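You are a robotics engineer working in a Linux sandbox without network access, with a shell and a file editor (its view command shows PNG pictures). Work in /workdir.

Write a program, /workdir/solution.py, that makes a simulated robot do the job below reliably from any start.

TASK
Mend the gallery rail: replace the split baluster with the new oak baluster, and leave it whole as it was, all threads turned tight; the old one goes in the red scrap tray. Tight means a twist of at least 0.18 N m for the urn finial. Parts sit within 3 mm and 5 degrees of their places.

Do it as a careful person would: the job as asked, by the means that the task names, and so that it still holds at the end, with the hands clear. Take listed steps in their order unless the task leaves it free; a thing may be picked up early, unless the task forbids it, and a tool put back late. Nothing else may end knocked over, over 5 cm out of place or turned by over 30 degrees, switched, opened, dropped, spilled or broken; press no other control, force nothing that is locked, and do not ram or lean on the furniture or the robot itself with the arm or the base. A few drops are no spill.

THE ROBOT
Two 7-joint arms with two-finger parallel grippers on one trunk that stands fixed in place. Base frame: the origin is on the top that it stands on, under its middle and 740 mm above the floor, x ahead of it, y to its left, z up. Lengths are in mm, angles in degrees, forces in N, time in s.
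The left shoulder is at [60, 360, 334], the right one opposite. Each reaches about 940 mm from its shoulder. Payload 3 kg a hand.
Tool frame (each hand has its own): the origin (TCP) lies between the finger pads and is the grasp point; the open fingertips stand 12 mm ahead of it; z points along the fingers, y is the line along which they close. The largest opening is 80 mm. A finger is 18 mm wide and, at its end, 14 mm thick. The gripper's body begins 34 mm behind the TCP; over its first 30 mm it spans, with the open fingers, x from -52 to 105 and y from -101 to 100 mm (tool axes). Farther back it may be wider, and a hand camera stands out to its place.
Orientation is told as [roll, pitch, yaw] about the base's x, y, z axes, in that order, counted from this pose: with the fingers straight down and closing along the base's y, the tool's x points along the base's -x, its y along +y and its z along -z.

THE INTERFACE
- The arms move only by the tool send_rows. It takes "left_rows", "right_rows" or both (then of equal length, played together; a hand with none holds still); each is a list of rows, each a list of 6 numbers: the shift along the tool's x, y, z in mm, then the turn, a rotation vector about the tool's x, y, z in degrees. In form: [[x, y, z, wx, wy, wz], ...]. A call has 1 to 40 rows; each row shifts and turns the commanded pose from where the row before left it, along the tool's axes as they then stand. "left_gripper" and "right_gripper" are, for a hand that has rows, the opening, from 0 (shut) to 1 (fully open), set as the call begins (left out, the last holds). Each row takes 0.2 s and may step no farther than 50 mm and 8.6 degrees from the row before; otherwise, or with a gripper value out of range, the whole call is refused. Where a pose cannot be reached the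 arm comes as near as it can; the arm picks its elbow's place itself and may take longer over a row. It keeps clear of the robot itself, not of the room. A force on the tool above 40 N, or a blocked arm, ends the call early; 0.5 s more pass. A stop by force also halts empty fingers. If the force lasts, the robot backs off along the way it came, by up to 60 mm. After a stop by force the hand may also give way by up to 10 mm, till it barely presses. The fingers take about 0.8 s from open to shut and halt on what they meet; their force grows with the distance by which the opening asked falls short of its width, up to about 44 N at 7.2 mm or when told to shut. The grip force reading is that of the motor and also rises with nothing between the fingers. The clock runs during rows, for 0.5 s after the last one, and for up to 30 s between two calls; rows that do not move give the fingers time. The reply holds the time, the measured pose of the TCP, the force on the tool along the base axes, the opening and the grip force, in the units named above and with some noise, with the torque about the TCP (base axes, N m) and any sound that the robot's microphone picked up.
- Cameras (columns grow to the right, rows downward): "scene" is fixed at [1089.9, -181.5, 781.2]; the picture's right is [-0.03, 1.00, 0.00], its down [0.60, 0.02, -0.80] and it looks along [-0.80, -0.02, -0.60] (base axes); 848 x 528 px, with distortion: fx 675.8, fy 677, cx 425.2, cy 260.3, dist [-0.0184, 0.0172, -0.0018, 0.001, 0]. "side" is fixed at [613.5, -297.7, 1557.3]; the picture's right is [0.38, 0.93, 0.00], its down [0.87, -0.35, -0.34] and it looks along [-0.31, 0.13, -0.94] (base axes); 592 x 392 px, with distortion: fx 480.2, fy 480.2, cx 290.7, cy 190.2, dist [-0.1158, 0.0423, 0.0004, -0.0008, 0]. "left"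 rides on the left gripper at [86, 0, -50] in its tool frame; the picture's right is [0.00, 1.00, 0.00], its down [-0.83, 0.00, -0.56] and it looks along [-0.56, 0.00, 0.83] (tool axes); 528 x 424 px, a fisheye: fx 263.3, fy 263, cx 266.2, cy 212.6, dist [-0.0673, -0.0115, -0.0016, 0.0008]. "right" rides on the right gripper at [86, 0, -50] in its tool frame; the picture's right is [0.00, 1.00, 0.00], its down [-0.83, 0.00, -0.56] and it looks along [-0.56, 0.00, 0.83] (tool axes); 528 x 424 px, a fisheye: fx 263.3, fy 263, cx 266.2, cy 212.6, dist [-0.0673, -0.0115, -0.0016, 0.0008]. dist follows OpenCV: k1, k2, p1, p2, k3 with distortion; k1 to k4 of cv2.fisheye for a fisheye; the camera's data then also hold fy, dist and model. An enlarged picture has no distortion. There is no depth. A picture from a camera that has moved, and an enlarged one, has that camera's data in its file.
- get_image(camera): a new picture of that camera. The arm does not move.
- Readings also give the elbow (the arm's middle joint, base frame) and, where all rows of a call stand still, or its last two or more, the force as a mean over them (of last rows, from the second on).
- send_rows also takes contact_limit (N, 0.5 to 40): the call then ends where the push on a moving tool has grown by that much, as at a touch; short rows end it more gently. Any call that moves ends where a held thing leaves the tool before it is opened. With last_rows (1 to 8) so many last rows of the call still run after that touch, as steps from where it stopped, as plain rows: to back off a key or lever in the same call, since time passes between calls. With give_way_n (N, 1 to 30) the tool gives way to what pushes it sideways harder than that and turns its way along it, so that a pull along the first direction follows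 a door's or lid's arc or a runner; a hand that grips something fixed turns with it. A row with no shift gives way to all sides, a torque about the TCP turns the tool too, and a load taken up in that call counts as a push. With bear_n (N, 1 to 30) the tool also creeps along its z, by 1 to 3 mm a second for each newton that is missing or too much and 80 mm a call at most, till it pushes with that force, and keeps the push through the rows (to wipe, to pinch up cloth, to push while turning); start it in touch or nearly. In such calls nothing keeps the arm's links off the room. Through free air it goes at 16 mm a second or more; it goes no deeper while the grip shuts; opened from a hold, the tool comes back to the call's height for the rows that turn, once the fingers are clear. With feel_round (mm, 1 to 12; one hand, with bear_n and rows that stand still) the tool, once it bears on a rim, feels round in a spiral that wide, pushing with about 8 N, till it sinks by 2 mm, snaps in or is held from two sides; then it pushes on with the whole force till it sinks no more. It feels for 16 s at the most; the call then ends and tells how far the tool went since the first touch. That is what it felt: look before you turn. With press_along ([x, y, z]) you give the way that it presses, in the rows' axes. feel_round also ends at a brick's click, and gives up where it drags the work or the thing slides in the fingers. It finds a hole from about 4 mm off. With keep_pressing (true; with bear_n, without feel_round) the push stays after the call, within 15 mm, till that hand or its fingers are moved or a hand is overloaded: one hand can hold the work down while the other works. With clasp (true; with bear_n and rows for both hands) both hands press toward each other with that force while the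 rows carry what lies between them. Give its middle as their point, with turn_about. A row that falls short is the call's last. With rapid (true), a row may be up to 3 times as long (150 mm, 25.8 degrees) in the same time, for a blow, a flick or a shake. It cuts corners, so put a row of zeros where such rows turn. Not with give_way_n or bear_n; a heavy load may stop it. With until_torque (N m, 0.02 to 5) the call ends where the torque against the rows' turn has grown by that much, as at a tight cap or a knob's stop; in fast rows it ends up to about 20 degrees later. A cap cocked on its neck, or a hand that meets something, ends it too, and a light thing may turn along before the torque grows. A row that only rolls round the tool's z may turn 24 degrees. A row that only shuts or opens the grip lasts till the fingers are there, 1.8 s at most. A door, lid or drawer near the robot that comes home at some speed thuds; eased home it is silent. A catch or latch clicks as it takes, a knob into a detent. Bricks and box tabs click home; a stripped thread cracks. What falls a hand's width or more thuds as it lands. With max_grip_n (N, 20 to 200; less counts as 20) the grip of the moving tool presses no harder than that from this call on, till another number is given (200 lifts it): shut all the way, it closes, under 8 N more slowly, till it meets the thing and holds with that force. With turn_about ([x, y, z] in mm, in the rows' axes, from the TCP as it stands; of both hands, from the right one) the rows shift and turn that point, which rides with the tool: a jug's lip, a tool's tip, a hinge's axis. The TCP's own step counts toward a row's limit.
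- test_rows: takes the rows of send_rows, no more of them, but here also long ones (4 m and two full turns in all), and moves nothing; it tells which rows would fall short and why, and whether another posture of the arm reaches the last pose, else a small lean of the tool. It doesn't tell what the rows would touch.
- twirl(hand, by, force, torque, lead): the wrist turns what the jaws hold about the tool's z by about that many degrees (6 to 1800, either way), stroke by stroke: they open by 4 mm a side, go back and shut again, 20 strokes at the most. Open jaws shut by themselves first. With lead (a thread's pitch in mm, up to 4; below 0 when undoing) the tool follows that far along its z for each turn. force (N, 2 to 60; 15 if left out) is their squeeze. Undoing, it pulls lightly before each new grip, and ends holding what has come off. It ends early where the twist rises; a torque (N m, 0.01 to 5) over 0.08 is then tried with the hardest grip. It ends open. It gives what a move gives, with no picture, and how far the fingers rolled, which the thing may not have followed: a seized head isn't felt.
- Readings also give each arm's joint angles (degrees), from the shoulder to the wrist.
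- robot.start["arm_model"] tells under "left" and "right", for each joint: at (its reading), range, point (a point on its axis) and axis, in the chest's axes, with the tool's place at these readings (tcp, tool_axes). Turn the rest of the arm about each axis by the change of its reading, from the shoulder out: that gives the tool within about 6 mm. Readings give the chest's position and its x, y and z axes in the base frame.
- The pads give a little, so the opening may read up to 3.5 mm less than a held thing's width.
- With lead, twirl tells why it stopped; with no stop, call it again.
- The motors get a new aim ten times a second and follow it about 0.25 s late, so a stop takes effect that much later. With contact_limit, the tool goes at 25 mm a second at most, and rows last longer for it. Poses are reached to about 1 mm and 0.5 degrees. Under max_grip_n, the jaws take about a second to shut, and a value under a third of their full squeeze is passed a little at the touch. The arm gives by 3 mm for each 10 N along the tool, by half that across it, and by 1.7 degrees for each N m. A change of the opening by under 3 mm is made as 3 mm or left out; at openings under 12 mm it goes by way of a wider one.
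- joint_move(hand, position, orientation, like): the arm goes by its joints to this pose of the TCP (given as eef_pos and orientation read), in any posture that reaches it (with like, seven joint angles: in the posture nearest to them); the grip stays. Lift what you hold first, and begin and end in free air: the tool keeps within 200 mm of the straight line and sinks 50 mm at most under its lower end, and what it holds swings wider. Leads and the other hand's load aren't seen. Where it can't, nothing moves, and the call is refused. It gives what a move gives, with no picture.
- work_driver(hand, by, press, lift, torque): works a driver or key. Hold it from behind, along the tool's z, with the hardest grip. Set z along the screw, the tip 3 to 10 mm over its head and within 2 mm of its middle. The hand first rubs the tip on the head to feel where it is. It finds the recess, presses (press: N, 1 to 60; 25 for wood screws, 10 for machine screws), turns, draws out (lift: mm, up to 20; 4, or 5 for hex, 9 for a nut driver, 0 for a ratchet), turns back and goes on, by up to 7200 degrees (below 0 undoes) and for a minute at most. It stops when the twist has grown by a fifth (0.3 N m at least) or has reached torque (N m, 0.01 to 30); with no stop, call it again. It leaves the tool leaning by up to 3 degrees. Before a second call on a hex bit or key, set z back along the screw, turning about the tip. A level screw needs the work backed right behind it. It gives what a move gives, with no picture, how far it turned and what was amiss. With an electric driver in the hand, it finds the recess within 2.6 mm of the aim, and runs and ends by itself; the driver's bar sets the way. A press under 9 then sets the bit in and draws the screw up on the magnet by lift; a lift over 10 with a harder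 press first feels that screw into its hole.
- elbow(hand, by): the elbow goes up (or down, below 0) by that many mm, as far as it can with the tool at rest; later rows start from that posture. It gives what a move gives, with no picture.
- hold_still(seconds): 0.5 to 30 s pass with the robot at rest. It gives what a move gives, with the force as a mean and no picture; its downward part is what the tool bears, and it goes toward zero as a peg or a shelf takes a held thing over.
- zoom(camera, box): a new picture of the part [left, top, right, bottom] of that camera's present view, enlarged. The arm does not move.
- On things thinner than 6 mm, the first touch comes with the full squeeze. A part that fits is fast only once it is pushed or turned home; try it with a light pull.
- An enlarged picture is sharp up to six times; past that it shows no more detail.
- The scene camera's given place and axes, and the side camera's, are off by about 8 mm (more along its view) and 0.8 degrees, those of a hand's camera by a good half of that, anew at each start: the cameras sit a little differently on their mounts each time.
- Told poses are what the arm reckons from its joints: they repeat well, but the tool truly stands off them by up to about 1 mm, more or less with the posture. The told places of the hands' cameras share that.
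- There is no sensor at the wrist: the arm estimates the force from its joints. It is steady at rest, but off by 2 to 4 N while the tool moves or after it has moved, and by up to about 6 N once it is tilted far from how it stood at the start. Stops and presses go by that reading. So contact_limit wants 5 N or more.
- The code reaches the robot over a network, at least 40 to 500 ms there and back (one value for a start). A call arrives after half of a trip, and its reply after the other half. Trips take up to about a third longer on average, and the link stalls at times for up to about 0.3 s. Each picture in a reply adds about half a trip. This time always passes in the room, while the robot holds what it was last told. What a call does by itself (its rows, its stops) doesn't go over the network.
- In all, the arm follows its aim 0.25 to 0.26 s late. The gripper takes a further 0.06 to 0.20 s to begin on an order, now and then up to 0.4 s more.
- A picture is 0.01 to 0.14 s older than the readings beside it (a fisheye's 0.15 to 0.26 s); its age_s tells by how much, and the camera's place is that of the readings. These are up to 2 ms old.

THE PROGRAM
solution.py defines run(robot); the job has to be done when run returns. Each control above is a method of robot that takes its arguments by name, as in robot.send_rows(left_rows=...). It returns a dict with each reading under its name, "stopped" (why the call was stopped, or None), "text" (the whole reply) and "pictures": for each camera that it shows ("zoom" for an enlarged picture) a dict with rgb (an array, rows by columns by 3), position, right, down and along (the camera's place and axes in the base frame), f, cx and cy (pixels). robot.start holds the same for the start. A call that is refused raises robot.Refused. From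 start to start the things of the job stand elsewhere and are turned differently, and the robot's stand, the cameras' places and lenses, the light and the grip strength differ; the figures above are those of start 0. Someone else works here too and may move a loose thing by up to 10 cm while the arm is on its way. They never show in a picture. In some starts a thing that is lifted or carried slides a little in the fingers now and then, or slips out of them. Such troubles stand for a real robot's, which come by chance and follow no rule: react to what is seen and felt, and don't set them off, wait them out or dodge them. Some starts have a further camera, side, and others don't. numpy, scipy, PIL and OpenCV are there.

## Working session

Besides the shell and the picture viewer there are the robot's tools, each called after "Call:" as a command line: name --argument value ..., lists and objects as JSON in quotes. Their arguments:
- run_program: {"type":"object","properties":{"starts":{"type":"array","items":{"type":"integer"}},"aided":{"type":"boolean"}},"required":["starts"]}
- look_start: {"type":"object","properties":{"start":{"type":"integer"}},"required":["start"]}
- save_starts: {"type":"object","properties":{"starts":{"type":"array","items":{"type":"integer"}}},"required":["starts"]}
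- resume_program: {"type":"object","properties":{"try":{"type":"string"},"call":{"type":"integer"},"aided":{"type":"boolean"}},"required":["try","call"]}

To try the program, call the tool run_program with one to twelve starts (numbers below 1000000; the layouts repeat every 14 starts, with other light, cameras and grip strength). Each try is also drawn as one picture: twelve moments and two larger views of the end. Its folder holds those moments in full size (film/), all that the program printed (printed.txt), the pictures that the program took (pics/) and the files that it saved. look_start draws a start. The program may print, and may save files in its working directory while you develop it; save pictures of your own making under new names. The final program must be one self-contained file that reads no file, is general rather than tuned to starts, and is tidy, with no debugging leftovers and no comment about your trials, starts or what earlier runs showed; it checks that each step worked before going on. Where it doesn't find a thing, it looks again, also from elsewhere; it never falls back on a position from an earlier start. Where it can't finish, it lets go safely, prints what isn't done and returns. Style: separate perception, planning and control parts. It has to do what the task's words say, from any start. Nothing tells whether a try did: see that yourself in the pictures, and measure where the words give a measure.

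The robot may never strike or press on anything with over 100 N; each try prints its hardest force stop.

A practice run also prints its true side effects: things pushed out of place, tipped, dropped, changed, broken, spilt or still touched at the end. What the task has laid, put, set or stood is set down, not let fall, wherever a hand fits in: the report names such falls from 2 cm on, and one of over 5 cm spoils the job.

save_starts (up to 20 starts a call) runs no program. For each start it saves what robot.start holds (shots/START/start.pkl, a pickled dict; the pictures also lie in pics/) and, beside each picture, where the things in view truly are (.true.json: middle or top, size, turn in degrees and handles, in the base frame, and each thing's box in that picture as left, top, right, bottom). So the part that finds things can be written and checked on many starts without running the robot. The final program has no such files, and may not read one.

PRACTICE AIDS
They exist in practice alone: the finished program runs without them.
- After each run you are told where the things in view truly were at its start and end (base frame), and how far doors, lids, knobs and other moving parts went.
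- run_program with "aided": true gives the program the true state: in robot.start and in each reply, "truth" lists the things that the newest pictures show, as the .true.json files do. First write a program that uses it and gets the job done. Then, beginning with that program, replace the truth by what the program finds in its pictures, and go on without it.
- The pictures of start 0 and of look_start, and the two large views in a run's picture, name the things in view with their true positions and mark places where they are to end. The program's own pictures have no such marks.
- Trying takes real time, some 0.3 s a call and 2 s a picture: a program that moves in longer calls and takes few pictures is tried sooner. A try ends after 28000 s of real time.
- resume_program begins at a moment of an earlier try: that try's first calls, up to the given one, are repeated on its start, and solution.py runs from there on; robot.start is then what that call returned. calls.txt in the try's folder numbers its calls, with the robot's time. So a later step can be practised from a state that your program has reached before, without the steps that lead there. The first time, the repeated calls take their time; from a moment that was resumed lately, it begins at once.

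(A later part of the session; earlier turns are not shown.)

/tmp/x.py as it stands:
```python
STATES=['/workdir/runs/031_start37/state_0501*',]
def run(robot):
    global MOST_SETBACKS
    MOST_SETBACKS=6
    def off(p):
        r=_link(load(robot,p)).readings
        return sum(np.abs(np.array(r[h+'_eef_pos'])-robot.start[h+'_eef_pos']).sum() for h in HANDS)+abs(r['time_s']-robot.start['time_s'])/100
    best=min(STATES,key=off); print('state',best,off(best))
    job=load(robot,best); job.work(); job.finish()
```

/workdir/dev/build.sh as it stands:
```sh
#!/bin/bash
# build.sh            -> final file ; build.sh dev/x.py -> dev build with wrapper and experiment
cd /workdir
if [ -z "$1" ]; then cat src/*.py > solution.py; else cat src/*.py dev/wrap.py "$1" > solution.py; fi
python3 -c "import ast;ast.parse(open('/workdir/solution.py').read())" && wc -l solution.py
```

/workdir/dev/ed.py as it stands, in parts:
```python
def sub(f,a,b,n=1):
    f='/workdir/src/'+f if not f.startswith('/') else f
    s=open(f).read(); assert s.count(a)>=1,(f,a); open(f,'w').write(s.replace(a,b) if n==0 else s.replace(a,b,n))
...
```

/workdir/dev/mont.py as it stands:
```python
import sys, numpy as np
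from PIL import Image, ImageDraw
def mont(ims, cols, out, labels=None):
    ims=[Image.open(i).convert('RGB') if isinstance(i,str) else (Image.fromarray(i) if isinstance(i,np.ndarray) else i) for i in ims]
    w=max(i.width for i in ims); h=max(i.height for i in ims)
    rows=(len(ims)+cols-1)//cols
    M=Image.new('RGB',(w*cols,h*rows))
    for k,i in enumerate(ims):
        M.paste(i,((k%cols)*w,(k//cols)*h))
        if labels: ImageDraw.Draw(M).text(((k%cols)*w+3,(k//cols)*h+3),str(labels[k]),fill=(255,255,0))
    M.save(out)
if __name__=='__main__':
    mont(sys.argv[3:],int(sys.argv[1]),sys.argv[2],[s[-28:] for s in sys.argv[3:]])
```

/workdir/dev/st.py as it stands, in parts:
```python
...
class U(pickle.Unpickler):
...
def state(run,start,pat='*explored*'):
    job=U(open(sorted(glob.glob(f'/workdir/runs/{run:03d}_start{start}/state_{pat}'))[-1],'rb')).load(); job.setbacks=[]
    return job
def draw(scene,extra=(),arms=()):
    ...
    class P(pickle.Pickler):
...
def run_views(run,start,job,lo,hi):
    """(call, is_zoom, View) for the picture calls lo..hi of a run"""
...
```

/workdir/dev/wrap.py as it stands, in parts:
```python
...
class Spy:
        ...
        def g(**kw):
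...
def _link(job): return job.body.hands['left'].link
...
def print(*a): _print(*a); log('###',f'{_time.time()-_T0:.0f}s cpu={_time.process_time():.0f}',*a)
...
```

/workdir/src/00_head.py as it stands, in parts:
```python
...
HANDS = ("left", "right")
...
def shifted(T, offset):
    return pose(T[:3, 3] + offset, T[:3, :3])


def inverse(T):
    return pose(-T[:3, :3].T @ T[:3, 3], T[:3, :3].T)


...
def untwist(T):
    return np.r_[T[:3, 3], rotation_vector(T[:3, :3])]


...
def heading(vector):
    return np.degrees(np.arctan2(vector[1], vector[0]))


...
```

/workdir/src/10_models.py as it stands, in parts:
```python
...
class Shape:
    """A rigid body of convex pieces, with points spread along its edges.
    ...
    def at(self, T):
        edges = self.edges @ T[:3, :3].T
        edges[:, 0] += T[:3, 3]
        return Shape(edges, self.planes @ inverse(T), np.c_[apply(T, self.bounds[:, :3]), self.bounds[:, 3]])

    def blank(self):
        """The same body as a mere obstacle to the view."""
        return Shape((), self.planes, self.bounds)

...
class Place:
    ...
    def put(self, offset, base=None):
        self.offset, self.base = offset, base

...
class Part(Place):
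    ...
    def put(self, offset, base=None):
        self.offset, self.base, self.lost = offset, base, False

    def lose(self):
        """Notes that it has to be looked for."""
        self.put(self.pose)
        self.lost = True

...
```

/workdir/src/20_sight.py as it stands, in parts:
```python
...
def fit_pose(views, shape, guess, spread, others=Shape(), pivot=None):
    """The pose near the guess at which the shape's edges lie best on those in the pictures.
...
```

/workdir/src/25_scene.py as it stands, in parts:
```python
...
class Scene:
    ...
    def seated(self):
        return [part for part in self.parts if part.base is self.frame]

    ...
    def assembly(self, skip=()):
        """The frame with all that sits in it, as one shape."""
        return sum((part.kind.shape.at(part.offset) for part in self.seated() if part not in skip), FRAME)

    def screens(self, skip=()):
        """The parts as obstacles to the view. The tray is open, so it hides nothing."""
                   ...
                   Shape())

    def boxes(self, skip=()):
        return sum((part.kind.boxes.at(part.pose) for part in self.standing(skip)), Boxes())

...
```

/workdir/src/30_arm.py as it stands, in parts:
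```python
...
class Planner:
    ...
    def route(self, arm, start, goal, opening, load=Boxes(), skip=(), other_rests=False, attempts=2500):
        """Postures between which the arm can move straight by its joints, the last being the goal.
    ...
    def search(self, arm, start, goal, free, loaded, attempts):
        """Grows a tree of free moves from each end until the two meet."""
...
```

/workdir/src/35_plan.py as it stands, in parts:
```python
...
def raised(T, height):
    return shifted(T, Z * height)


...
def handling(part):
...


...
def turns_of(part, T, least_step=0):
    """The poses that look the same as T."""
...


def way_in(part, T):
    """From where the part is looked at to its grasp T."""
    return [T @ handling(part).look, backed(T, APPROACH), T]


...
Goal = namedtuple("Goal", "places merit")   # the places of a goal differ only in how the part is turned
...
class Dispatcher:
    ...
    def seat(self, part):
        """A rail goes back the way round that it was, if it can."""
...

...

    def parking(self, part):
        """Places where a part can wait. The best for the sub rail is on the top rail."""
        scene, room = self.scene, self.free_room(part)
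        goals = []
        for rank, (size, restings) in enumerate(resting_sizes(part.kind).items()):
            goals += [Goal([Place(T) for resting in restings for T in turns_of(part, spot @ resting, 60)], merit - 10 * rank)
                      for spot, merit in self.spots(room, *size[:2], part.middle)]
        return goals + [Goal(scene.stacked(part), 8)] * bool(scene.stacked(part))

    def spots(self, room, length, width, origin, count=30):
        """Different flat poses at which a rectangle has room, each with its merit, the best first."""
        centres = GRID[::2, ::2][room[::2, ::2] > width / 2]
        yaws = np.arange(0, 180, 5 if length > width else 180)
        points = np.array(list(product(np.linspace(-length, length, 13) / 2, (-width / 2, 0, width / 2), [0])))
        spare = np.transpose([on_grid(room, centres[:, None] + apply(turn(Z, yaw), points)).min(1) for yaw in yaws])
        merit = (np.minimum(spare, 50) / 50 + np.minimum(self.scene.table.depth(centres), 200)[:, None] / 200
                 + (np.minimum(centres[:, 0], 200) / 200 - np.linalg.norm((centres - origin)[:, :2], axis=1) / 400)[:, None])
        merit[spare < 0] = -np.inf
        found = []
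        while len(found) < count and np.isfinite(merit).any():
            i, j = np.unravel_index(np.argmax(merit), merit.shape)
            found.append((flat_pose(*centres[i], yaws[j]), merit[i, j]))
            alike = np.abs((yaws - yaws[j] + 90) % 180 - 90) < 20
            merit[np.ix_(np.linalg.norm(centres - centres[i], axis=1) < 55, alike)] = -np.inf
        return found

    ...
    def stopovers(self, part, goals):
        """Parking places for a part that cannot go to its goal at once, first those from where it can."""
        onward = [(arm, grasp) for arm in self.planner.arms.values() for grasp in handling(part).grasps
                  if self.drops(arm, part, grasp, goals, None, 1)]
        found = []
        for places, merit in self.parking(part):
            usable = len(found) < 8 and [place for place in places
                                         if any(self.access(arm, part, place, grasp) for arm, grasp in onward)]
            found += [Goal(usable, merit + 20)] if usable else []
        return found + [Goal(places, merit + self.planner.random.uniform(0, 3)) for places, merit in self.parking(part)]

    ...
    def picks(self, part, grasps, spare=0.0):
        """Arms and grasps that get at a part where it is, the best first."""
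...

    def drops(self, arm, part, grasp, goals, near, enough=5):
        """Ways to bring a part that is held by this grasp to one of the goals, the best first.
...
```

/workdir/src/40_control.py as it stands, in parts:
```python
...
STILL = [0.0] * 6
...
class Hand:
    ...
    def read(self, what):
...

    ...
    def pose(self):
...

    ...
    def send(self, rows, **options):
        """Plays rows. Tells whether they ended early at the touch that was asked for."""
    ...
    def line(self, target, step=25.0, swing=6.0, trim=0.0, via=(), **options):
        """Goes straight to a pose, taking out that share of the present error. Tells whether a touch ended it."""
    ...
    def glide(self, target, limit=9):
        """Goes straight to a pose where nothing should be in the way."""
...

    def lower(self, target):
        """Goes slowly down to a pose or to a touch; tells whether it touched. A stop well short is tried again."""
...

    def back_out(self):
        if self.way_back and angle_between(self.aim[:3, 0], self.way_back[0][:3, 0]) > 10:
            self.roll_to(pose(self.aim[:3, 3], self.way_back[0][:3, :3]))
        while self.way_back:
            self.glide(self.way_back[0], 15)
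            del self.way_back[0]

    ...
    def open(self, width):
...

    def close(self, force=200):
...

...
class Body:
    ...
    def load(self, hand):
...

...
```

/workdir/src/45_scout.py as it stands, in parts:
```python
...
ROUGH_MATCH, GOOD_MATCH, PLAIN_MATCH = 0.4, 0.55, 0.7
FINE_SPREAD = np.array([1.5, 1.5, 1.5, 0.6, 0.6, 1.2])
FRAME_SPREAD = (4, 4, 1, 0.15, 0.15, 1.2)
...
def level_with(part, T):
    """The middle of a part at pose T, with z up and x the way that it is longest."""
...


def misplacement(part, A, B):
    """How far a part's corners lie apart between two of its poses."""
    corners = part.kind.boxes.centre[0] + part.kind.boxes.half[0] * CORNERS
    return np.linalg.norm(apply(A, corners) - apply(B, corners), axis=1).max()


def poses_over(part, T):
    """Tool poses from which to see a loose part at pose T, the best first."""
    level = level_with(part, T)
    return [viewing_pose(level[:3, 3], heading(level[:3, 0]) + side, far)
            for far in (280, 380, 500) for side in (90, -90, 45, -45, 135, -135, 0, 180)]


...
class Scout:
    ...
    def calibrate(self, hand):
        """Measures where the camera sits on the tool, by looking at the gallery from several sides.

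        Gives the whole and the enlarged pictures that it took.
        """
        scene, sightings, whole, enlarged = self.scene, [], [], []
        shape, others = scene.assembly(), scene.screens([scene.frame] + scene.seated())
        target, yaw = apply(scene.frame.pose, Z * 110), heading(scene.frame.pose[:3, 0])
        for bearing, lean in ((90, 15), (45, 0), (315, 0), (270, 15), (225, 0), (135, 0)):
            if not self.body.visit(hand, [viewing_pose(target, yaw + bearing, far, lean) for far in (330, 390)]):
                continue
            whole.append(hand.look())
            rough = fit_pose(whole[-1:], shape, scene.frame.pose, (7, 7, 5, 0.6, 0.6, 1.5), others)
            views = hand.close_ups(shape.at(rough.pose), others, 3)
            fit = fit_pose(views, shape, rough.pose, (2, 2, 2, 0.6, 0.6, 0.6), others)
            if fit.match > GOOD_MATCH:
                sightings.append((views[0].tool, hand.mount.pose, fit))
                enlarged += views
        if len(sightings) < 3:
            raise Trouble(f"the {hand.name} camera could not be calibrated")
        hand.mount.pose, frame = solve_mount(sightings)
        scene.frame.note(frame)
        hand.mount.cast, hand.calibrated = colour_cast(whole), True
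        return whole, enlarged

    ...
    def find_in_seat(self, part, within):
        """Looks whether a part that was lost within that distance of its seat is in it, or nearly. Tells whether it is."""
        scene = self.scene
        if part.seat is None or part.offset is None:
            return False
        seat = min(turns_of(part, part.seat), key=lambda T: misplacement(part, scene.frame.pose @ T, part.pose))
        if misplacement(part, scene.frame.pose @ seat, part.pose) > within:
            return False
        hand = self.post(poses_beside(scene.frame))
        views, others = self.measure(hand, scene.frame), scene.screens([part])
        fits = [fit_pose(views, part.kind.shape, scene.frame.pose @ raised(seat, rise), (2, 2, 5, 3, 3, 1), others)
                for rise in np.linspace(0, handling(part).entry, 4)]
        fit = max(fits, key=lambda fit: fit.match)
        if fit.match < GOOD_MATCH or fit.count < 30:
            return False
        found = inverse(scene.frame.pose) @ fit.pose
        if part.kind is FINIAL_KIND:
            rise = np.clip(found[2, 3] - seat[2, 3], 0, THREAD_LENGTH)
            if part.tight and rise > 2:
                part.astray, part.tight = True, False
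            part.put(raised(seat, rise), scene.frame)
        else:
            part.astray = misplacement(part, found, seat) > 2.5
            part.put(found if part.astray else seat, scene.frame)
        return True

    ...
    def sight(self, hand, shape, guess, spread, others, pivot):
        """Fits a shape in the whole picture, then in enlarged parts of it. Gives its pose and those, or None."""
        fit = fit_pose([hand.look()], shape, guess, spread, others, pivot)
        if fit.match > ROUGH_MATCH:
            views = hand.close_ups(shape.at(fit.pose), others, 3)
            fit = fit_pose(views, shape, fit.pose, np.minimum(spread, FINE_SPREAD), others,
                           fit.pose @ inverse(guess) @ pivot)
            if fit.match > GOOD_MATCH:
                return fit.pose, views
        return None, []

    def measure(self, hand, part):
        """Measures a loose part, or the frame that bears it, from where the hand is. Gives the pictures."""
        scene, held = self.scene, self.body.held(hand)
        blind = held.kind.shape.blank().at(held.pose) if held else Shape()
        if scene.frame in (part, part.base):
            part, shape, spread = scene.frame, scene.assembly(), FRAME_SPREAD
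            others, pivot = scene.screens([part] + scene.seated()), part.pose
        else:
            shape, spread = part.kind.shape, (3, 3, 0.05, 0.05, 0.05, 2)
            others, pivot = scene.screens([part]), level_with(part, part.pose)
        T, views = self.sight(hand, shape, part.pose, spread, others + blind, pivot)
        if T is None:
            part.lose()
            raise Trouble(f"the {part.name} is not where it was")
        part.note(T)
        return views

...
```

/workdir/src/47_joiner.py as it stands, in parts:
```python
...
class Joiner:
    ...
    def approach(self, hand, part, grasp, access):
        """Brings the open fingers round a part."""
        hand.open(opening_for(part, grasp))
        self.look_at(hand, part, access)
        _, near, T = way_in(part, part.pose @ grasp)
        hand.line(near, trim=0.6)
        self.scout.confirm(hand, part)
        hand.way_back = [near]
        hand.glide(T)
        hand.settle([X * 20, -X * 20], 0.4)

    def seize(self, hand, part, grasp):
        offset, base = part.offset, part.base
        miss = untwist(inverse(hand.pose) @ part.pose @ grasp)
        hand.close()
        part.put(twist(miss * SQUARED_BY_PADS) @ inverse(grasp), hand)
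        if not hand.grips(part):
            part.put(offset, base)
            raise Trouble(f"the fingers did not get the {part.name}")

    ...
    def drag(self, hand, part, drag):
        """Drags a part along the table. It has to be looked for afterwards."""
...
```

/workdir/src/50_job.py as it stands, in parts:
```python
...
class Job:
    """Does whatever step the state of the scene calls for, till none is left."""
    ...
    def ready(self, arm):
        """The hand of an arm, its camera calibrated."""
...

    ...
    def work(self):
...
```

```bash
cd /workdir/dev; cat lib.py | head -20; cat > /tmp/a.py <<'E'
from st import *
job=state(36,45,'0624*'); sc=job.scene; d=job.dispatcher; P=d.planner; part=sc.new
cv2.imwrite('/tmp/v.png',draw(sc)[...,::-1])
plain=handling(part).grasps+handling(part).spare_grasps
goals=d.stopovers(part,d.seat(part))
print([(level_with(part,g.places[0].pose)[:2,3].round().tolist(),round(g.merit,1)) for g in goals][:14])
for arm,grasp,pick in d.picks(part,plain):
    i=[k for k,g in enumerate(plain) if g is grasp]
    T=part.pose@grasp
    dr=d.drops(arm,part,grasp,goals,pick.postures[-1])
    print(arm.name,i,round(pick.score,1),'z',T[:3,2].round(2),'p',T[:3,3].round(),[(level_with(part,a.place.pose)[:2,3].round().tolist(),round(a.score,1)) for a in dr])
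    for a in dr[:3]:
        t=time.time()
        try: P.route(arm,pick.postures[-1],a.postures[-1],22,part.kind.boxes.at(inverse(grasp)),[part],True,400); r='ok'
        except NoWay: r='noway'
        print('   ',r,round(time.time()-t),pick.postures[-1].round(),a.postures[-1].round())
E
OMP_NUM_THREADS=1 PYTHONPATH=.:$PYTHONPATH python3 /tmp/a.py
```

```text
import glob,sys,json,pickle,time
import numpy as np, cv2
from PIL import Image
sys.path.insert(0,'/workdir/dev')
from mont import mont
from cam import load_pic, rect
np.set_printoptions(suppress=True,linewidth=200,precision=2)
exec(''.join(open(f).read() for f in sorted(glob.glob('/workdir/src/*.py'))))
def overlay(view,shape,others=Shape(),gamma=.7,scale=1,most=1500):
    im=(255*(view.rgb/255.)**gamma).astype('u1')
    if scale!=1: im=cv2.resize(im,None,fx=scale,fy=scale,interpolation=cv2.INTER_CUBIC)
    e=view.visible_edges(shape,others,most)
    for u,v in (view.project(e[:,0])[0]+.5)*scale-.5:
        cv2.circle(im,(int(round(u*16)),int(round(v*16))),8,(0,255,0),-1,cv2.LINE_AA,4)
    return im
def pic(run,n): return load_pic(glob.glob(f'/workdir/runs/{run:03d}_*/pics/{n:03d}_*.png')[0])
[([190.0, -480.0], np.float64(22.0)), ([200.0, -490.0], np.float64(22.0)), ([200.0, -490.0], np.float64(22.0)), ([200.0, -500.0], np.float64(21.9)), ([170.0, -490.0], np.float64(21.8)), ([190.0, -500.0], np.float64(21.7)), ([170.0, -510.0], np.float64(21.6)), ([140.0, -510.0], np.float64(21.6)), ([190.0, -480.0], np.float64(4.8)), ([170.0, -470.0], np.float64(4.2)), ([200.0, -490.0], np.float64(2.7)), ([200.0, -490.0], np.float64(4.1)), ([200.0, -500.0], np.float64(4.5)), ([170.0, -490.0], np.float64(3.5))]
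left [48] -2.2 z [-0.  0. -1.] p [  30. -143.   18.] []
left [32] -2.6 z [-0.  0. -1.] p [  30. -109.   18.] []
```

View /tmp/v.png

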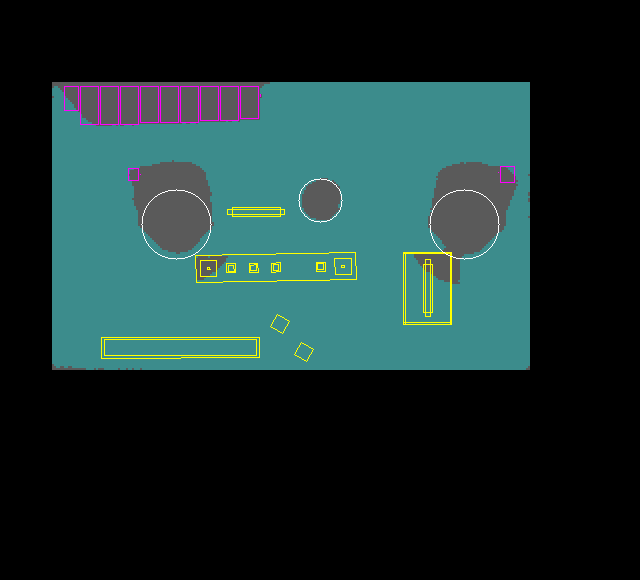

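```bash
cp -r /workdir/src /tmp/src_bak6; cd /workdir/dev; cat ed.py; grep -n "def lose" -B12 -A8 ../src/10_models.py; cat > /tmp/a.py <<'E'
from st import *
job=state(36,49,'0327*'); sc=job.scene
vs=run_views(36,49,job,364,375)
print([(n,z) for n,z,v in vs])
whole=[vs[0][2]]; close=[v for n,z,v in vs[1:] if z][:3]
part=sc.sub_rail
for name,extra in (('none',Shape()),('blank',part.kind.shape.blank().at(sc.frame.pose@part.seat))):
    o=sc.screens([sc.frame]+sc.seated())+extra
    f=fit_pose(whole,sc.assembly(),sc.frame.pose,FRAME_SPREAD,o); g=fit_pose(close,sc.assembly(),f.pose,np.minimum(FRAME_SPREAD,FINE_SPREAD),o)
    print(name,f.match,g.match,g.count)
for rise in np.linspace(0,handling(part).entry,4):
    f=fit_pose(close,part.kind.shape,g.pose@raised(part.seat,rise),(2,2,5,3,3,1),sc.screens([part])); print(rise,f.match,f.count,untwist(inverse(g.pose@part.seat)@f.pose))
E
OMP_NUM_THREADS=1 PYTHONPATH=.:$PYTHONPATH python3 /tmp/a.py
```

```text
def sub(f,a,b,n=1):
    f='/workdir/src/'+f if not f.startswith('/') else f
    s=open(f).read(); assert s.count(a)>=1,(f,a); open(f,'w').write(s.replace(a,b) if n==0 else s.replace(a,b,n))
def between(f,a,b,new):
    f='/workdir/src/'+f if not f.startswith('/') else f
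    s=open(f).read(); i=s.index(a); j=s.index(b,i) if b else len(s); open(f,'w').write(s[:i]+new+s[j:])
195-    def __init__(self, name, kind, seat=None):
196-        super().__init__()
197-        self.name, self.kind, self.seat = name, kind, seat
198-        self.lost, self.astray, self.tight = seat is None, False, False
199-
200-    @property
201-    def middle(self):
202-        return apply(self.pose, self.kind.boxes.centre.mean(0))
203-
204-    def put(self, offset, base=None):
205-        self.offset, self.base, self.lost = offset, base, False
206-
207:    def lose(self):
208-        """Notes that it has to be looked for."""
209-        self.put(self.pose)
210-        self.lost = True
211-
212-    def note(self, T):
213-        """Notes where it has been seen, on whatever bears it."""
214-        self.put(T if self.base is None else inverse(self.base.pose) @ T, self.base)
[(364, False), (365, True), (366, True), (369, False), (373, False)]
none 0.5317609132364183 0.5468361972268065 1763
blank 0.6195236299869185 0.6439438638066232 1389
0.0 0.6958294048539888 1282 [0.04 0.14 0.34 0.57 0.02 0.18]
13.0 0.6959236776056374 1282 [0.04 0.13 0.35 0.57 0.02 0.17]
26.0 0.35270005369996144 1390 [-1.34  0.27 35.88 -5.05 -0.46 -0.66]
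39.0 0.3435427577405696 1405 [-0.03 -0.03 37.94  0.34 -0.36 -0.44]
```

```bash
cd /workdir/dev; cat > /tmp/e.py <<'E'
from ed import *
sub('25_scene.py','''    def boxes(self, skip=()):''','''    def doubtful_seats(self):
        """The lost parts as obstacles to the view in their seats, into which they may have fallen back."""
        return sum((part.kind.shape.blank().at(self.frame.pose @ part.seat)
                    for part in self.parts if part.lost and part.seat is not None), Shape())

    def boxes(self, skip=()):''')
sub('45_scout.py','''others, pivot = scene.screens([part] + scene.seated()), part.pose''','''others, pivot = scene.screens([part] + scene.seated()) + scene.doubtful_seats(), part.pose''')
sub('45_scout.py','''        """Fits a shape in the whole picture, then in enlarged parts of it. Gives its pose and those, or None."""
''','''        """Fits a shape in the whole picture, then in enlarged parts of it. Gives its pose and those, or None.

        A lost part may hide some of it, so while there is one a rough match has to do.
        """
''')
sub('45_scout.py','''            if fit.match > GOOD_MATCH:
                return fit.pose, views''','''            if fit.match > (ROUGH_MATCH if any(part.lost for part in self.scene.parts) else GOOD_MATCH):
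                return fit.pose, views''')
sub('45_scout.py','''        """Looks whether a part that was lost within that distance of its seat is in it, or nearly. Tells whether it is."""''',
'''        """Looks whether a part that was lost near or over its seat is in it, or nearly. Tells whether it is."""''')
sub('45_scout.py','''        seat = min(turns_of(part, part.seat), key=lambda T: misplacement(part, scene.frame.pose @ T, part.pose))
        if misplacement(part, scene.frame.pose @ seat, part.pose) > within:
''','''        last = inverse(scene.frame.pose) @ part.pose
        last = raised(last, min(part.seat[2, 3] - last[2, 3], 0))
        seat = min(turns_of(part, part.seat), key=lambda T: misplacement(part, T, last))
        if misplacement(part, seat, last) > within:
''')
sub('35_plan.py','''    def parking(self, part):
        """Places where a part can wait. The best for the sub rail is on the top rail."""''','''    def parking(self, part, spacing=55):
        """Places where a part can wait. The best for the sub rail is on the top rail."""''')
sub('35_plan.py','self.spots(room, *size[:2], part.middle)]','self.spots(room, *size[:2], part.middle, spacing)]')
sub('35_plan.py','def spots(self, room, length, width, origin, count=30):','def spots(self, room, length, width, origin, spacing, count=30):')
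sub('35_plan.py','''centres - centres[i], axis=1) < 55, alike)''','''centres - centres[i], axis=1) < spacing, alike)''')
sub('35_plan.py','''        found = []
        for places, merit in self.parking(part):
            usable''','''        elsewhere = [goal for goal in self.parking(part) + self.parking(part, 220)
                     if min(misplacement(part, place.pose, part.pose) for place in goal.places) > 30]
        found = []
        for places, merit in elsewhere:
            usable''')
sub('35_plan.py','''        return found + [Goal(places, merit + self.planner.random.uniform(0, 3)) for places, merit in self.parking(part)]''',
'''        return found + [Goal(places, merit + self.planner.random.uniform(0, 3)) for places, merit in elsewhere]''')
s=open('/workdir/src/45_scout.py').read(); i=s.index('def misplacement'); j=s.index('def poses_over'); blk=s[i:j]
open('/workdir/src/45_scout.py','w').write(s[:i]+s[j:])
sub('35_plan.py','def way_in(part, T):',blk+'def way_in(part, T):')
E
PYTHONPATH=. python3 /tmp/e.py; cd ../runs; for r in 44 45 50 53; do echo == $r; awk '/shove/{f=1;n=0} f{print; n++} /Step: fit/{f=0}' 036_start$r/log.txt | grep -E "shove|contact_limit|TRUTH|TROUBLE|>>|gripper=" | cut -c1-230 | sed 's/ o=[^ ]*//; s/ M=[^ ]*//'; done
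```

```text
== 44
### 1168s cpu=359   shove 95
#566 1173s send_rows l rows=1:[0.0, 0.0, 0.0, 0.0, 0.0, 0.0] gripper=0.0 t=955.6 p=[360.4,-18.4,59.3] F=[0.3,-1.0,-1.8] w=0.0/30.5
#575 1181s send_rows l rows=8:[-4.6, -0.0, 38.5, 0.0, 0.0, 0.0] contact_limit=9 t=969.0 p=[326.0,107.5,41.6] F=[1.5,0.4,1.8] w=0.0/30.1
#576 1181s send_rows l rows=6:[6.9, 0.0, 9.8, 0.0, 0.0, 0.0] contact_limit=6 t=971.0 p=[326.2,107.5,33.3] F=[-0.3,1.2,0.9] w=0.0/30.1
     >> stopped in row 6 (left hand): the force on the tool changed by as much as was asked; the commanded pose now lies on the row's line, as far along as the tool got
#577 1182s send_rows l rows=19:[-73.5, 31.0, 51.5, 0.0, 0.0, 0.0] contact_limit=20 t=975.4 p=[235.9,78.0,33.7] F=[2.0,1.0,2.3] w=0.0/30.5
#578 1183s send_rows l rows=10:[0.0, 0.0, -45.0, 0.0, 0.0, 0.0] contact_limit=15 t=978.0 p=[262.2,77.5,70.4] F=[-0.7,1.8,-0.9] w=0.0/30.4
     TRUTH moldedto[363,-28,9]/109/0
== 45
### 1071s cpu=305   shove 60
#530 1077s send_rows l rows=1:[0.0, 0.0, 0.0, 0.0, 0.0, 0.0] gripper=0.0 t=1041.2 p=[22.9,-157.8,64.1] F=[0.7,0.9,-1.9] w=0.0/33.4
#539 1087s send_rows l rows=8:[-0.0, -0.0, 37.0, 0.0, 0.0, 0.0] contact_limit=9 t=1055.3 p=[18.4,-153.6,42.7] F=[0.6,1.6,0.6] w=0.0/33.0
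#540 1088s send_rows l rows=6:[0.0, 0.0, 12.0, 0.0, 0.0, 0.0] contact_limit=6 t=1057.6 p=[19.2,-153.6,33.8] F=[1.0,1.9,0.3] w=0.0/33.5
     >> stopped in row 6 (left hand): the force on the tool changed by as much as was asked; the commanded pose now lies on the row's line, as far along as the tool got
#541 1089s send_rows l rows=12:[-52.4, -29.1, -0.2, 0.0, 0.0, 0.0] contact_limit=20 t=1060.8 p=[79.1,-152.1,34.1] F=[-0.1,1.3,-2.1] w=0.0/32.9
#542 1090s send_rows l rows=9:[0.0, 0.0, -45.0, 0.0, 0.0, 0.0] contact_limit=15 t=1063.5 p=[79.2,-152.4,78.7] F=[0.9,1.2,-1.8] w=0.0/32.8
     TRUTH oakbalus[25,-173,11]/1/90
   TROUBLE no free way for the arm
== 50
### 834s cpu=219   shove 80
#433 839s send_rows r rows=1:[0.0, 0.0, 0.0, 0.0, 0.0, 0.0] gripper=0.0 t=873.7 p=[159.0,-115.6,901.0] F=[-2.5,-1.3,1.7] w=0.0/19.8
#448 847s send_rows r rows=9:[6.1, 0.0, 39.9, 0.0, 0.0, 0.0] contact_limit=9 t=897.5 p=[278.9,-221.4,44.7] F=[-1.2,-1.9,0.8] w=0.0/19.7
#449 847s send_rows r rows=6:[-9.2, 0.0, 7.7, 0.0, 0.0, 0.0] contact_limit=6 t=899.6 p=[278.5,-220.7,36.4] F=[-2.1,-0.2,1.9] w=0.0/20.4
     >> stopped in row 6 (right hand): the force on the tool changed by as much as was asked; the commanded pose now lies on the row's line, as far along as the tool got
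#450 848s send_rows r rows=16:[50.4, 18.0, 59.4, 0.0, 0.0, 0.0] contact_limit=20 t=903.8 p=[220.0,-166.0,37.2] F=[-1.9,-1.0,0.8] w=0.0/19.5
#451 849s send_rows r rows=9:[0.0, 0.0, -45.0, 0.0, 0.0, 0.0] contact_limit=15 t=906.5 p=[249.2,-183.0,66.0] F=[-2.2,-0.1,1.1] w=0.0/19.9
### 1454s cpu=425   shove 95
#645 1460s send_rows l rows=1:[0.0, 0.0, 0.0, 0.0, 0.0, 0.0] gripper=0.0 t=1271.4 p=[267.3,196.7,900.0] F=[-0.6,-1.2,0.4] w=0.0/17.1
#661 1469s send_rows l rows=8:[4.6, -0.0, 38.4, 0.0, 0.0, 0.0] contact_limit=9 t=1295.9 p=[324.4,287.0,41.3] F=[1.6,0.6,-1.0] w=0.0/17.5
#662 1470s send_rows l rows=6:[-6.9, 0.0, 9.8, 0.0, 0.0, 0.0] contact_limit=6 t=1298.1 p=[324.3,286.8,33.3] F=[1.0,-0.2,-0.6] w=0.0/17.8
     >> stopped in row 6 (left hand): the force on the tool changed by as much as was asked; the commanded pose now lies on the row's line, as far along as the tool got
#663 1471s send_rows l rows=19:[-21.5, -91.2, -15.6, 0.0, 0.0, 0.0] contact_limit=20 t=1302.8 p=[391.3,221.2,32.7] F=[2.2,-0.4,-0.6] w=0.0/17.5
#664 1472s send_rows l rows=10:[0.0, 0.0, -45.0, 0.0, 0.0, 0.0] contact_limit=15 t=1305.7 p=[414.4,234.2,70.1] F=[1.1,-2.0,-0.9] w=0.0/17.1
     TRUTH moldedto[231,182,9]/46/0
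== 53
### 1211s cpu=363   shove 60
#525 1216s send_rows r rows=1:[0.0, 0.0, 0.0, 0.0, 0.0, 0.0] gripper=0.0 t=947.6 p=[364.4,-57.3,60.5] F=[2.1,0.0,-0.5] w=0.0/22.8
#532 1221s send_rows r rows=8:[4.6, 0.0, 38.4, 0.0, 0.0, 0.0] contact_limit=9 t=955.8 p=[351.7,-215.3,41.3] F=[3.1,0.9,1.2] w=0.0/23.4
#533 1221s send_rows r rows=6:[-6.9, -0.0, 9.8, 0.0, 0.0, 0.0] contact_limit=6 t=957.9 p=[352.1,-215.8,33.2] F=[2.6,-0.2,0.7] w=0.0/22.6
     >> stopped in row 6 (right hand): the force on the tool changed by as much as was asked; the commanded pose now lies on the row's line, as far along as the tool got
#534 1222s send_rows r rows=12:[39.7, 35.4, 27.8, 0.0, 0.0, 0.0] contact_limit=20 t=961.0 p=[292.6,-209.9,33.2] F=[4.3,2.1,0.2] w=0.0/23.0
#535 1223s send_rows r rows=10:[0.0, 0.0, -45.0, 0.0, 0.0, 0.0] contact_limit=15 t=963.8 p=[314.5,-196.8,69.5] F=[0.6,0.9,0.3] w=0.0/23.6
```

```bash
cd /workdir/dev; cat res.sh; cat x10.py; cat > /tmp/e.py <<'E'
from ed import *
sub('47_joiner.py','''            hand.glide(T)
            hand.close(20)
        else:
            hand.glide(raised(T, 8))
            hand.lower(raised(T, -4))
        part.put(shifted(part.pose, drag.way))
        part.lose()
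        hand.line(shifted(hand.aim, drag.way), step=5, contact_limit=20)
        hand.open(drag.opening)
''','''            hand.glide(T)
            hand.close(20)
            hand.line(shifted(hand.aim, drag.way), step=5, contact_limit=20)
        else:
            hand.glide(raised(T, 8))
            hand.lower(raised(T, -4))
            hand.wipe(drag.way)
        part.put(shifted(part.pose, drag.way))
        part.lose()
        hand.open(drag.opening)
''')
sub('40_control.py','''    def back_out(self):''','''    def wipe(self, way):
        """Moves along the table while bearing down on what lies under the fingertips."""
        axes, count = self.aim[:3, :3], int(np.linalg.norm(way) / 6) + 1
        self.send([STILL] * 5 + [np.r_[way @ axes / count, 0, 0, 0]] * count, bear_n=10, press_along=(-Z @ axes).tolist())
        self.aim = self.pose

    def back_out(self):''')
E
PYTHONPATH=. python3 /tmp/e.py; ls ../runs/036_start{44,50,53,45}/state*find*
```

```text
#!/bin/bash
# res.sh run:start:call ...
cd /workdir; s=""; for a in "$@"; do IFS=: read r n c <<<"$a"; s="$s'/workdir/runs/$(printf %03d $((10#$r)))_start$n/state_$(printf %04d $((10#$c)))*',"; done
(echo "STATES=[$s]"; cat dev/${X:-x10}.py) > /tmp/x.py; dev/build.sh /tmp/x.py
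def run(robot):
    global MOST_SETBACKS
    MOST_SETBACKS=6
    def off(p):
        r=_link(load(robot,p)).readings
        return sum(np.abs(np.array(r[h+'_eef_pos'])-robot.start[h+'_eef_pos']).sum() for h in HANDS)+abs(r['time_s']-robot.start['time_s'])/100
    best=min(STATES,key=off); print('state',best,off(best))
    job=load(robot,best); job.work(); job.finish()
../runs/036_start44/state_0578_find-the-top-rail.pkl
../runs/036_start45/state_0542_find-the-new-baluster.pkl
../runs/036_start45/state_0734_find-the-new-baluster.pkl
../runs/036_start50/state_0451_find-the-new-baluster.pkl
../runs/036_start50/state_0664_find-the-top-rail.pkl
../runs/036_start50/state_0776_find-the-finial.pkl
../runs/036_start50/state_0890_find-the-finial.pkl
../runs/036_start53/state_0535_find-the-top-rail.pkl
```

```bash
cd /workdir/dev; cat > x13.py <<'E'
def run(robot):
    global MOST_SETBACKS
    MOST_SETBACKS=8
    def off(p):
        r=_link(load(robot,p)).readings
        return sum(np.abs(np.array(r[h+'_eef_pos'])-robot.start[h+'_eef_pos']).sum() for h in HANDS)+abs(r['time_s']-robot.start['time_s'])/100
    job=load(robot,min(STATES,key=off)); sc,d=job.scene,job.dispatcher
    part=next(p for p in sc.parts if p.lost); job.scout.search(part)
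    L=inverse(sc.frame.pose)@pose(part.middle); side=np.sign(L[1,3]); full=abs(L[1,3])-34-{'baluster':11}.get(part.kind.name,26)
    for far in (full-7,full-15,full-25,full-40):
        d.ways_into_the_open=lambda part:[(-side*far*sc.frame.pose[:3,1]*[1,1,0],0)]
        try: g=d.drag(part)
        except Trouble: continue
        finally: del d.ways_into_the_open
        print('  shove',far,'of',full,'from',part.middle); job.joiner.drag(job.ready(g.arm),part,g); break
    n=[0]; old=Job.next_step
    def nxt(self):
        if part.base is sc.frame: return None
        if not part.lost: print('   at',part.middle,heading(level_with(part,part.pose)[:3,0]))
        return old(self)
    Job.next_step=nxt
    job.work()
E
X=x13 ./res.sh 36:44:578 36:50:451 36:53:535
```

```text
2554 solution.py
```

Call:
resume_program --try "036_start44" --call 578 --aided true

```text
start 44: the program crashed; ended at 1042 s after 31 calls; force stops 1, the hardest at 40 N; side effects: none; picture: runs/037_start44/film.png
truly, at the start (base frame, mm): gallery base rail middle [208.0, -79.0, 95.0], turned 109.0 degrees; oak baluster middle [244.0, -185.0, 90.0], turned 109.0 degrees; oak baluster middle [226.0, -132.0, 90.0], turned 109.0 degrees; oak baluster middle [208.0, -79.0, 90.0], turned 109.0 degrees; oak baluster middle [349.0, 163.0, 11.0], turned 98.0 degrees; oak baluster middle [172.0, 27.0, 90.0], turned 109.0 degrees; mortised sub rail middle [208.0, -79.0, 157.0], turned 109.0 degrees; molded top rail middle [208.0, -79.0, 173.0], turned 109.0 degrees; urn finial middle [262.0, -238.0, 209.0], turned 109.0 degrees; urn finial middle [154.0, 80.0, 209.0], turned 109.0 degrees; split baluster middle [190.0, -26.0, 90.0], turned 109.0 degrees; red scrap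 tray top [220.0, 270.0, 4.0], turned 90.0 degrees
truly, at the end (base frame, mm): gallery base rail middle [209.0, -79.0, 95.0], turned 109.0 degrees; oak baluster middle [244.0, -185.0, 90.0], turned 109.0 degrees; oak baluster middle [226.0, -132.0, 90.0], turned 109.0 degrees; oak baluster middle [209.0, -79.0, 90.0], turned 109.0 degrees; oak baluster middle [191.0, -26.0, 90.0], turned -71.0 degrees; oak baluster middle [173.0, 27.0, 90.0], turned 109.0 degrees; mortised sub rail middle [208.0, -79.0, 171.0], turned 109.0 degrees; molded top rail middle [363.0, -27.0, 9.0], turned 109.0 degrees; urn finial middle [70.0, -129.0, 28.0], turned 156.0 degrees; urn finial middle [281.0, -529.0, 28.0], turned -146.0 degrees; split baluster middle [221.0, 269.0, 15.0], turned -89.0 degrees; red scrap tray top [220.0, 270.0, 4.0], turned 90.0 degrees; red scrap tray middle [220.0, 270.0, 15.0], turned 90.0 degrees
truly, parts that move: air press platen slides from 0 (shut) to 100 (open) mm: 0 at the start, 0 to 0 on the way, 0 at the end
  shove 94.97072702896904 of 101.97072702896904 from [362.62 -27.96   9.02]
Traceback (most recent call last):
  File "solution.py", line 2547, in run
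    print('  shove',far,'of',full,'from',part.middle); job.joiner.drag(job.ready(g.arm),part,g); break
                                                       ~~~~~~~~~~~~~~~^^^^^^^^^^^^^^^^^^^^^^^^^
  File "solution.py", line 2131, in drag
    hand.lower(raised(T, -4))
    ~~~~~~~~~~^^^^^^^^^^^^^^^
  File "solution.py", line 1544, in lower
    touched = self.line(target, step=2, contact_limit=6)
  File "solution.py", line 1527, in line
    if self.send(rows, **options):
       ~~~~~~~~~^^^^^^^^^^^^^^^^^
  File "solution.py", line 1516, in send
    raise Trouble(f"the {self.name} hand was stopped: {stopped}")
<run_path>.Trouble: the left hand was stopped: stopped in row 6 (left hand): the force on the tool passed its limit at 40 N (the readings are from after the stop); the commanded pose is now the measured one
```

Call:
resume_program --try "036_start50" --call 451 --aided true

```text
start 50: the program ran to its end; ended at 1222 s after 164 calls; force stops 0; side effects: none; picture: runs/038_start50/film.png
truly, at the start (base frame, mm): gallery base rail middle [265.0, -17.0, 95.0], turned 46.0 degrees; oak baluster middle [188.0, -98.0, 90.0], turned 46.0 degrees; oak baluster middle [227.0, -58.0, 90.0], turned 46.0 degrees; oak baluster middle [265.0, -17.0, 90.0], turned 46.0 degrees; oak baluster middle [517.0, 95.0, 11.0], turned 38.0 degrees; oak baluster middle [342.0, 64.0, 90.0], turned 46.0 degrees; mortised sub rail middle [265.0, -17.0, 157.0], turned 46.0 degrees; molded top rail middle [265.0, -17.0, 173.0], turned 46.0 degrees; urn finial middle [149.0, -139.0, 209.0], turned 46.0 degrees; urn finial middle [381.0, 104.0, 209.0], turned 46.0 degrees; split baluster middle [304.0, 23.0, 90.0], turned 46.0 degrees; red scrap tray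 top [559.0, 247.0, 4.0], turned 45.0 degrees
truly, at the end (base frame, mm): gallery base rail middle [266.0, -17.0, 95.0], turned 46.0 degrees; oak baluster middle [189.0, -98.0, 90.0], turned 46.0 degrees; oak baluster middle [227.0, -57.0, 90.0], turned 46.0 degrees; oak baluster middle [266.0, -17.0, 90.0], turned 46.0 degrees; oak baluster middle [305.0, 24.0, 90.0], turned -134.0 degrees; oak baluster middle [343.0, 64.0, 90.0], turned 46.0 degrees; mortised sub rail middle [240.0, 200.0, 25.0], turned 50.0 degrees; molded top rail middle [240.0, 200.0, 9.0], turned 50.0 degrees; urn finial middle [430.0, 450.0, 28.0], turned 148.0 degrees; urn finial middle [390.0, -90.0, 28.0], turned 91.0 degrees; split baluster middle [558.0, 247.0, 15.0], turned 45.0 degrees; red scrap tray top [559.0, 247.0, 4.0], turned 45.0 degrees; red scrap tray middle [559.0, 247.0, 15.0], turned 45.0 degrees
  shove 75.4191166256746 of 100.4191166256746 from [ 288.92 -203.35   11.  ]
Step: find the new baluster
   at [ 274.07 -189.6    10.99] 46.19195831177346
Step: fit the new baluster
Setback: the new baluster needed a stopover
   at [ 260. -230.   11.] 45.00000000000001
Step: fit the new baluster
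```

```bash
cd /workdir/runs; tail -12 037_start44/log.txt | cut -c1-300; grep -o "mortiseds*[^ ]*\]/[-0-9]*/[-0-9]*" 036_start44/log.txt | tr '\n' ' '; echo; grep -o "mortised[^ ]*" 037_start44/log.txt | tr '\n' ' '; echo; grep -A8 "shove" 038_start50/log.txt | head -3 | cut -c1-200;  grep -B3 -A4 "bear_n" 038_start50/log.txt | cut -c1-420
```

```text
#602 436s joint_move l  t=1034.7 p=[423.2,165.0,149.0] o=[-0.1,-20.0,-149.8] F=[-0.9,-1.0,1.0] M=[0.36,-0.23,-0.07] w=0.0/30.5 q=[-66,39,84,144,-31,50,-104] dq=0
#603 436s send_rows l rows=1:[0.0, 0.0, 0.0, 0.0, 0.0, 0.0] t=1035.5 p=[423.0,164.7,149.1] o=[0.0,-20.0,-149.8] F=[-0.7,-0.4,1.1] M=[0.34,-0.33,-0.01] w=0.0/30.3
#604 437s get_image l 
   fit7 sight d=[ 1.88 -0.51  0.   -0.01  0.02 -0.02] at=[362.5  -26.02   0.02] yaw=108.76 m=0.89 n=235 sd=[0.25 0.16 0.05 0.05 0.05 0.09]
#605 437s zoom l box=[194, 134, 344, 284]
#606 438s zoom l box=[331, 148, 481, 298]
   fit8 sight d=[-0.59  0.64  0.06  0.05  0.05  0.07] at=[362.07 -26.8    0.09] yaw=108.83 m=0.83 n=721 sd=[0.09 0.08 0.05 0.05 0.04 0.06]
#607 439s send_rows l rows=6:[-70.1, -1.4, 105.0, -0.0, -0.1, 0.1] t=1038.3 p=[334.3,115.1,74.5] o=[0.0,-20.0,-150.2] F=[0.9,0.1,0.9] M=[0.13,-0.08,-0.02] w=0.0/30.8
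#608 439s send_rows l rows=8:[-2.7, 0.0, 37.5, 0.0, 0.0, 0.0] contact_limit=9 t=1040.5 p=[321.3,107.5,40.5] o=[0.0,-20.1,-150.2] F=[0.4,-1.9,4.2] M=[0.45,-0.06,-0.03] w=0.0/30.2
#609 440s send_rows l rows=6:[4.1, -0.0, 11.3, 0.0, 0.0, 0.0] contact_limit=6 t=1042.3 p=[321.4,107.7,32.8] o=[-0.1,-20.0,-150.2] F=[1.2,-0.8,1.2] M=[0.24,0.05,0.01] w=0.0/0.0
     >> stops so far: 1, the hardest at 40 N | stopped in row 6 (left hand): the force on the tool passed its limit at 40 N (the readings are from after the stop); the commanded pose is now the measured one
   TROUBLE the left hand was stopped: stopped in row 6 (left hand): the force on the tool passed its limit at 40 N (the readings are from after the stop); the commanded pose is now the measured one
mortised[208,-79,157]/109/0 mortised[208,-79,226]/109/0 mortised[520,-180,175]/90/1 mortised[370,-110,104]/90/0 mortised[370,-111,25]/90/0 mortised[371,-111,105]/90/0 mortised[209,-79,226]/108/0 mortised[208,-79,188]/109/0 mortised[209,-79,157]/109/0 
mortised[208,-79,171]/109/4 
### 423s cpu=77   shove 75.4191166256746 of 100.4191166256746 from [ 288.92 -203.35   11.  ]
#479 429s joint_move l  t=984.1 p=[384.6,-205.1,377.7] o=[2.8,6.8,165.6] F=[0.4,-0.5,0.0] M=[0.03,0.0,-0.12] w=31.5/0.0 q=[49,13,14,97,-7,64,-130] dq=0
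#480 430s joint_move l  t=985.9 p=[418.5,-143.5,542.1] o=[11.4,8.7,-164.8] F=[-0.1,-0.2,0.3] M=[0.05,-0.16,-0.01] w=31.5/0.1 q=[45,3,11,88,-5,76,-109] dq=1
#493 437s send_rows r rows=9:[6.1, -0.0, 39.9, 0.0, 0.0, 0.0] contact_limit=9 t=1006.6 p=[256.9,-244.1,45.0] o=[0.0,50.1,-30.4] F=[-2.7,-1.4,1.0] M=[0.14,-0.26,-0.24] w=0.0/19.3
#494 438s send_rows r rows=6:[-9.2, 0.0, 7.7, 0.0, 0.0, 0.0] contact_limit=6 t=1008.9 p=[257.1,-243.5,36.7] o=[0.0,50.2,-30.3] F=[-2.5,-1.6,2.4] M=[0.09,-0.25,-0.17] w=0.0/19.7
     >> stopped in row 6 (right hand): the force on the tool changed by as much as was asked; the commanded pose now lies on the row's line, as far along as the tool got
#495 440s send_rows r rows=18:[47.0, 17.3, 56.4, 0.0, 0.0, 0.0] bear_n=10 press_along=[-0.7682835235935234, 0.0, 0.6401096994849556] t=1013.4 p=[202.4,-192.3,29.0] o=[0.0,50.1,-30.3] F=[-2.1,-0.6,1.0] M=[0.19,-0.36,-0.04] w=0.0/19.8
#496 441s send_rows r rows=10:[0.0, 0.0, -45.0, 0.0, 0.0, 0.0] contact_limit=15 t=1016.3 p=[232.4,-210.0,57.5] o=[0.0,50.1,-30.4] F=[-2.4,-1.1,0.8] M=[0.13,-0.23,-0.12] w=0.0/20.0
=== SAVED 496 find-the-new-baluster
### 441s cpu=77 Step: find the new baluster
#497 441s joint_move r  t=1018.2 p=[310.4,-70.6,162.5] o=[33.5,38.9,23.7] F=[-2.3,-1.6,0.1] M=[0.05,-0.23,-0.16] w=0.0/19.4 q=[69,9,-37,140,45,75,-10] dq=3
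```

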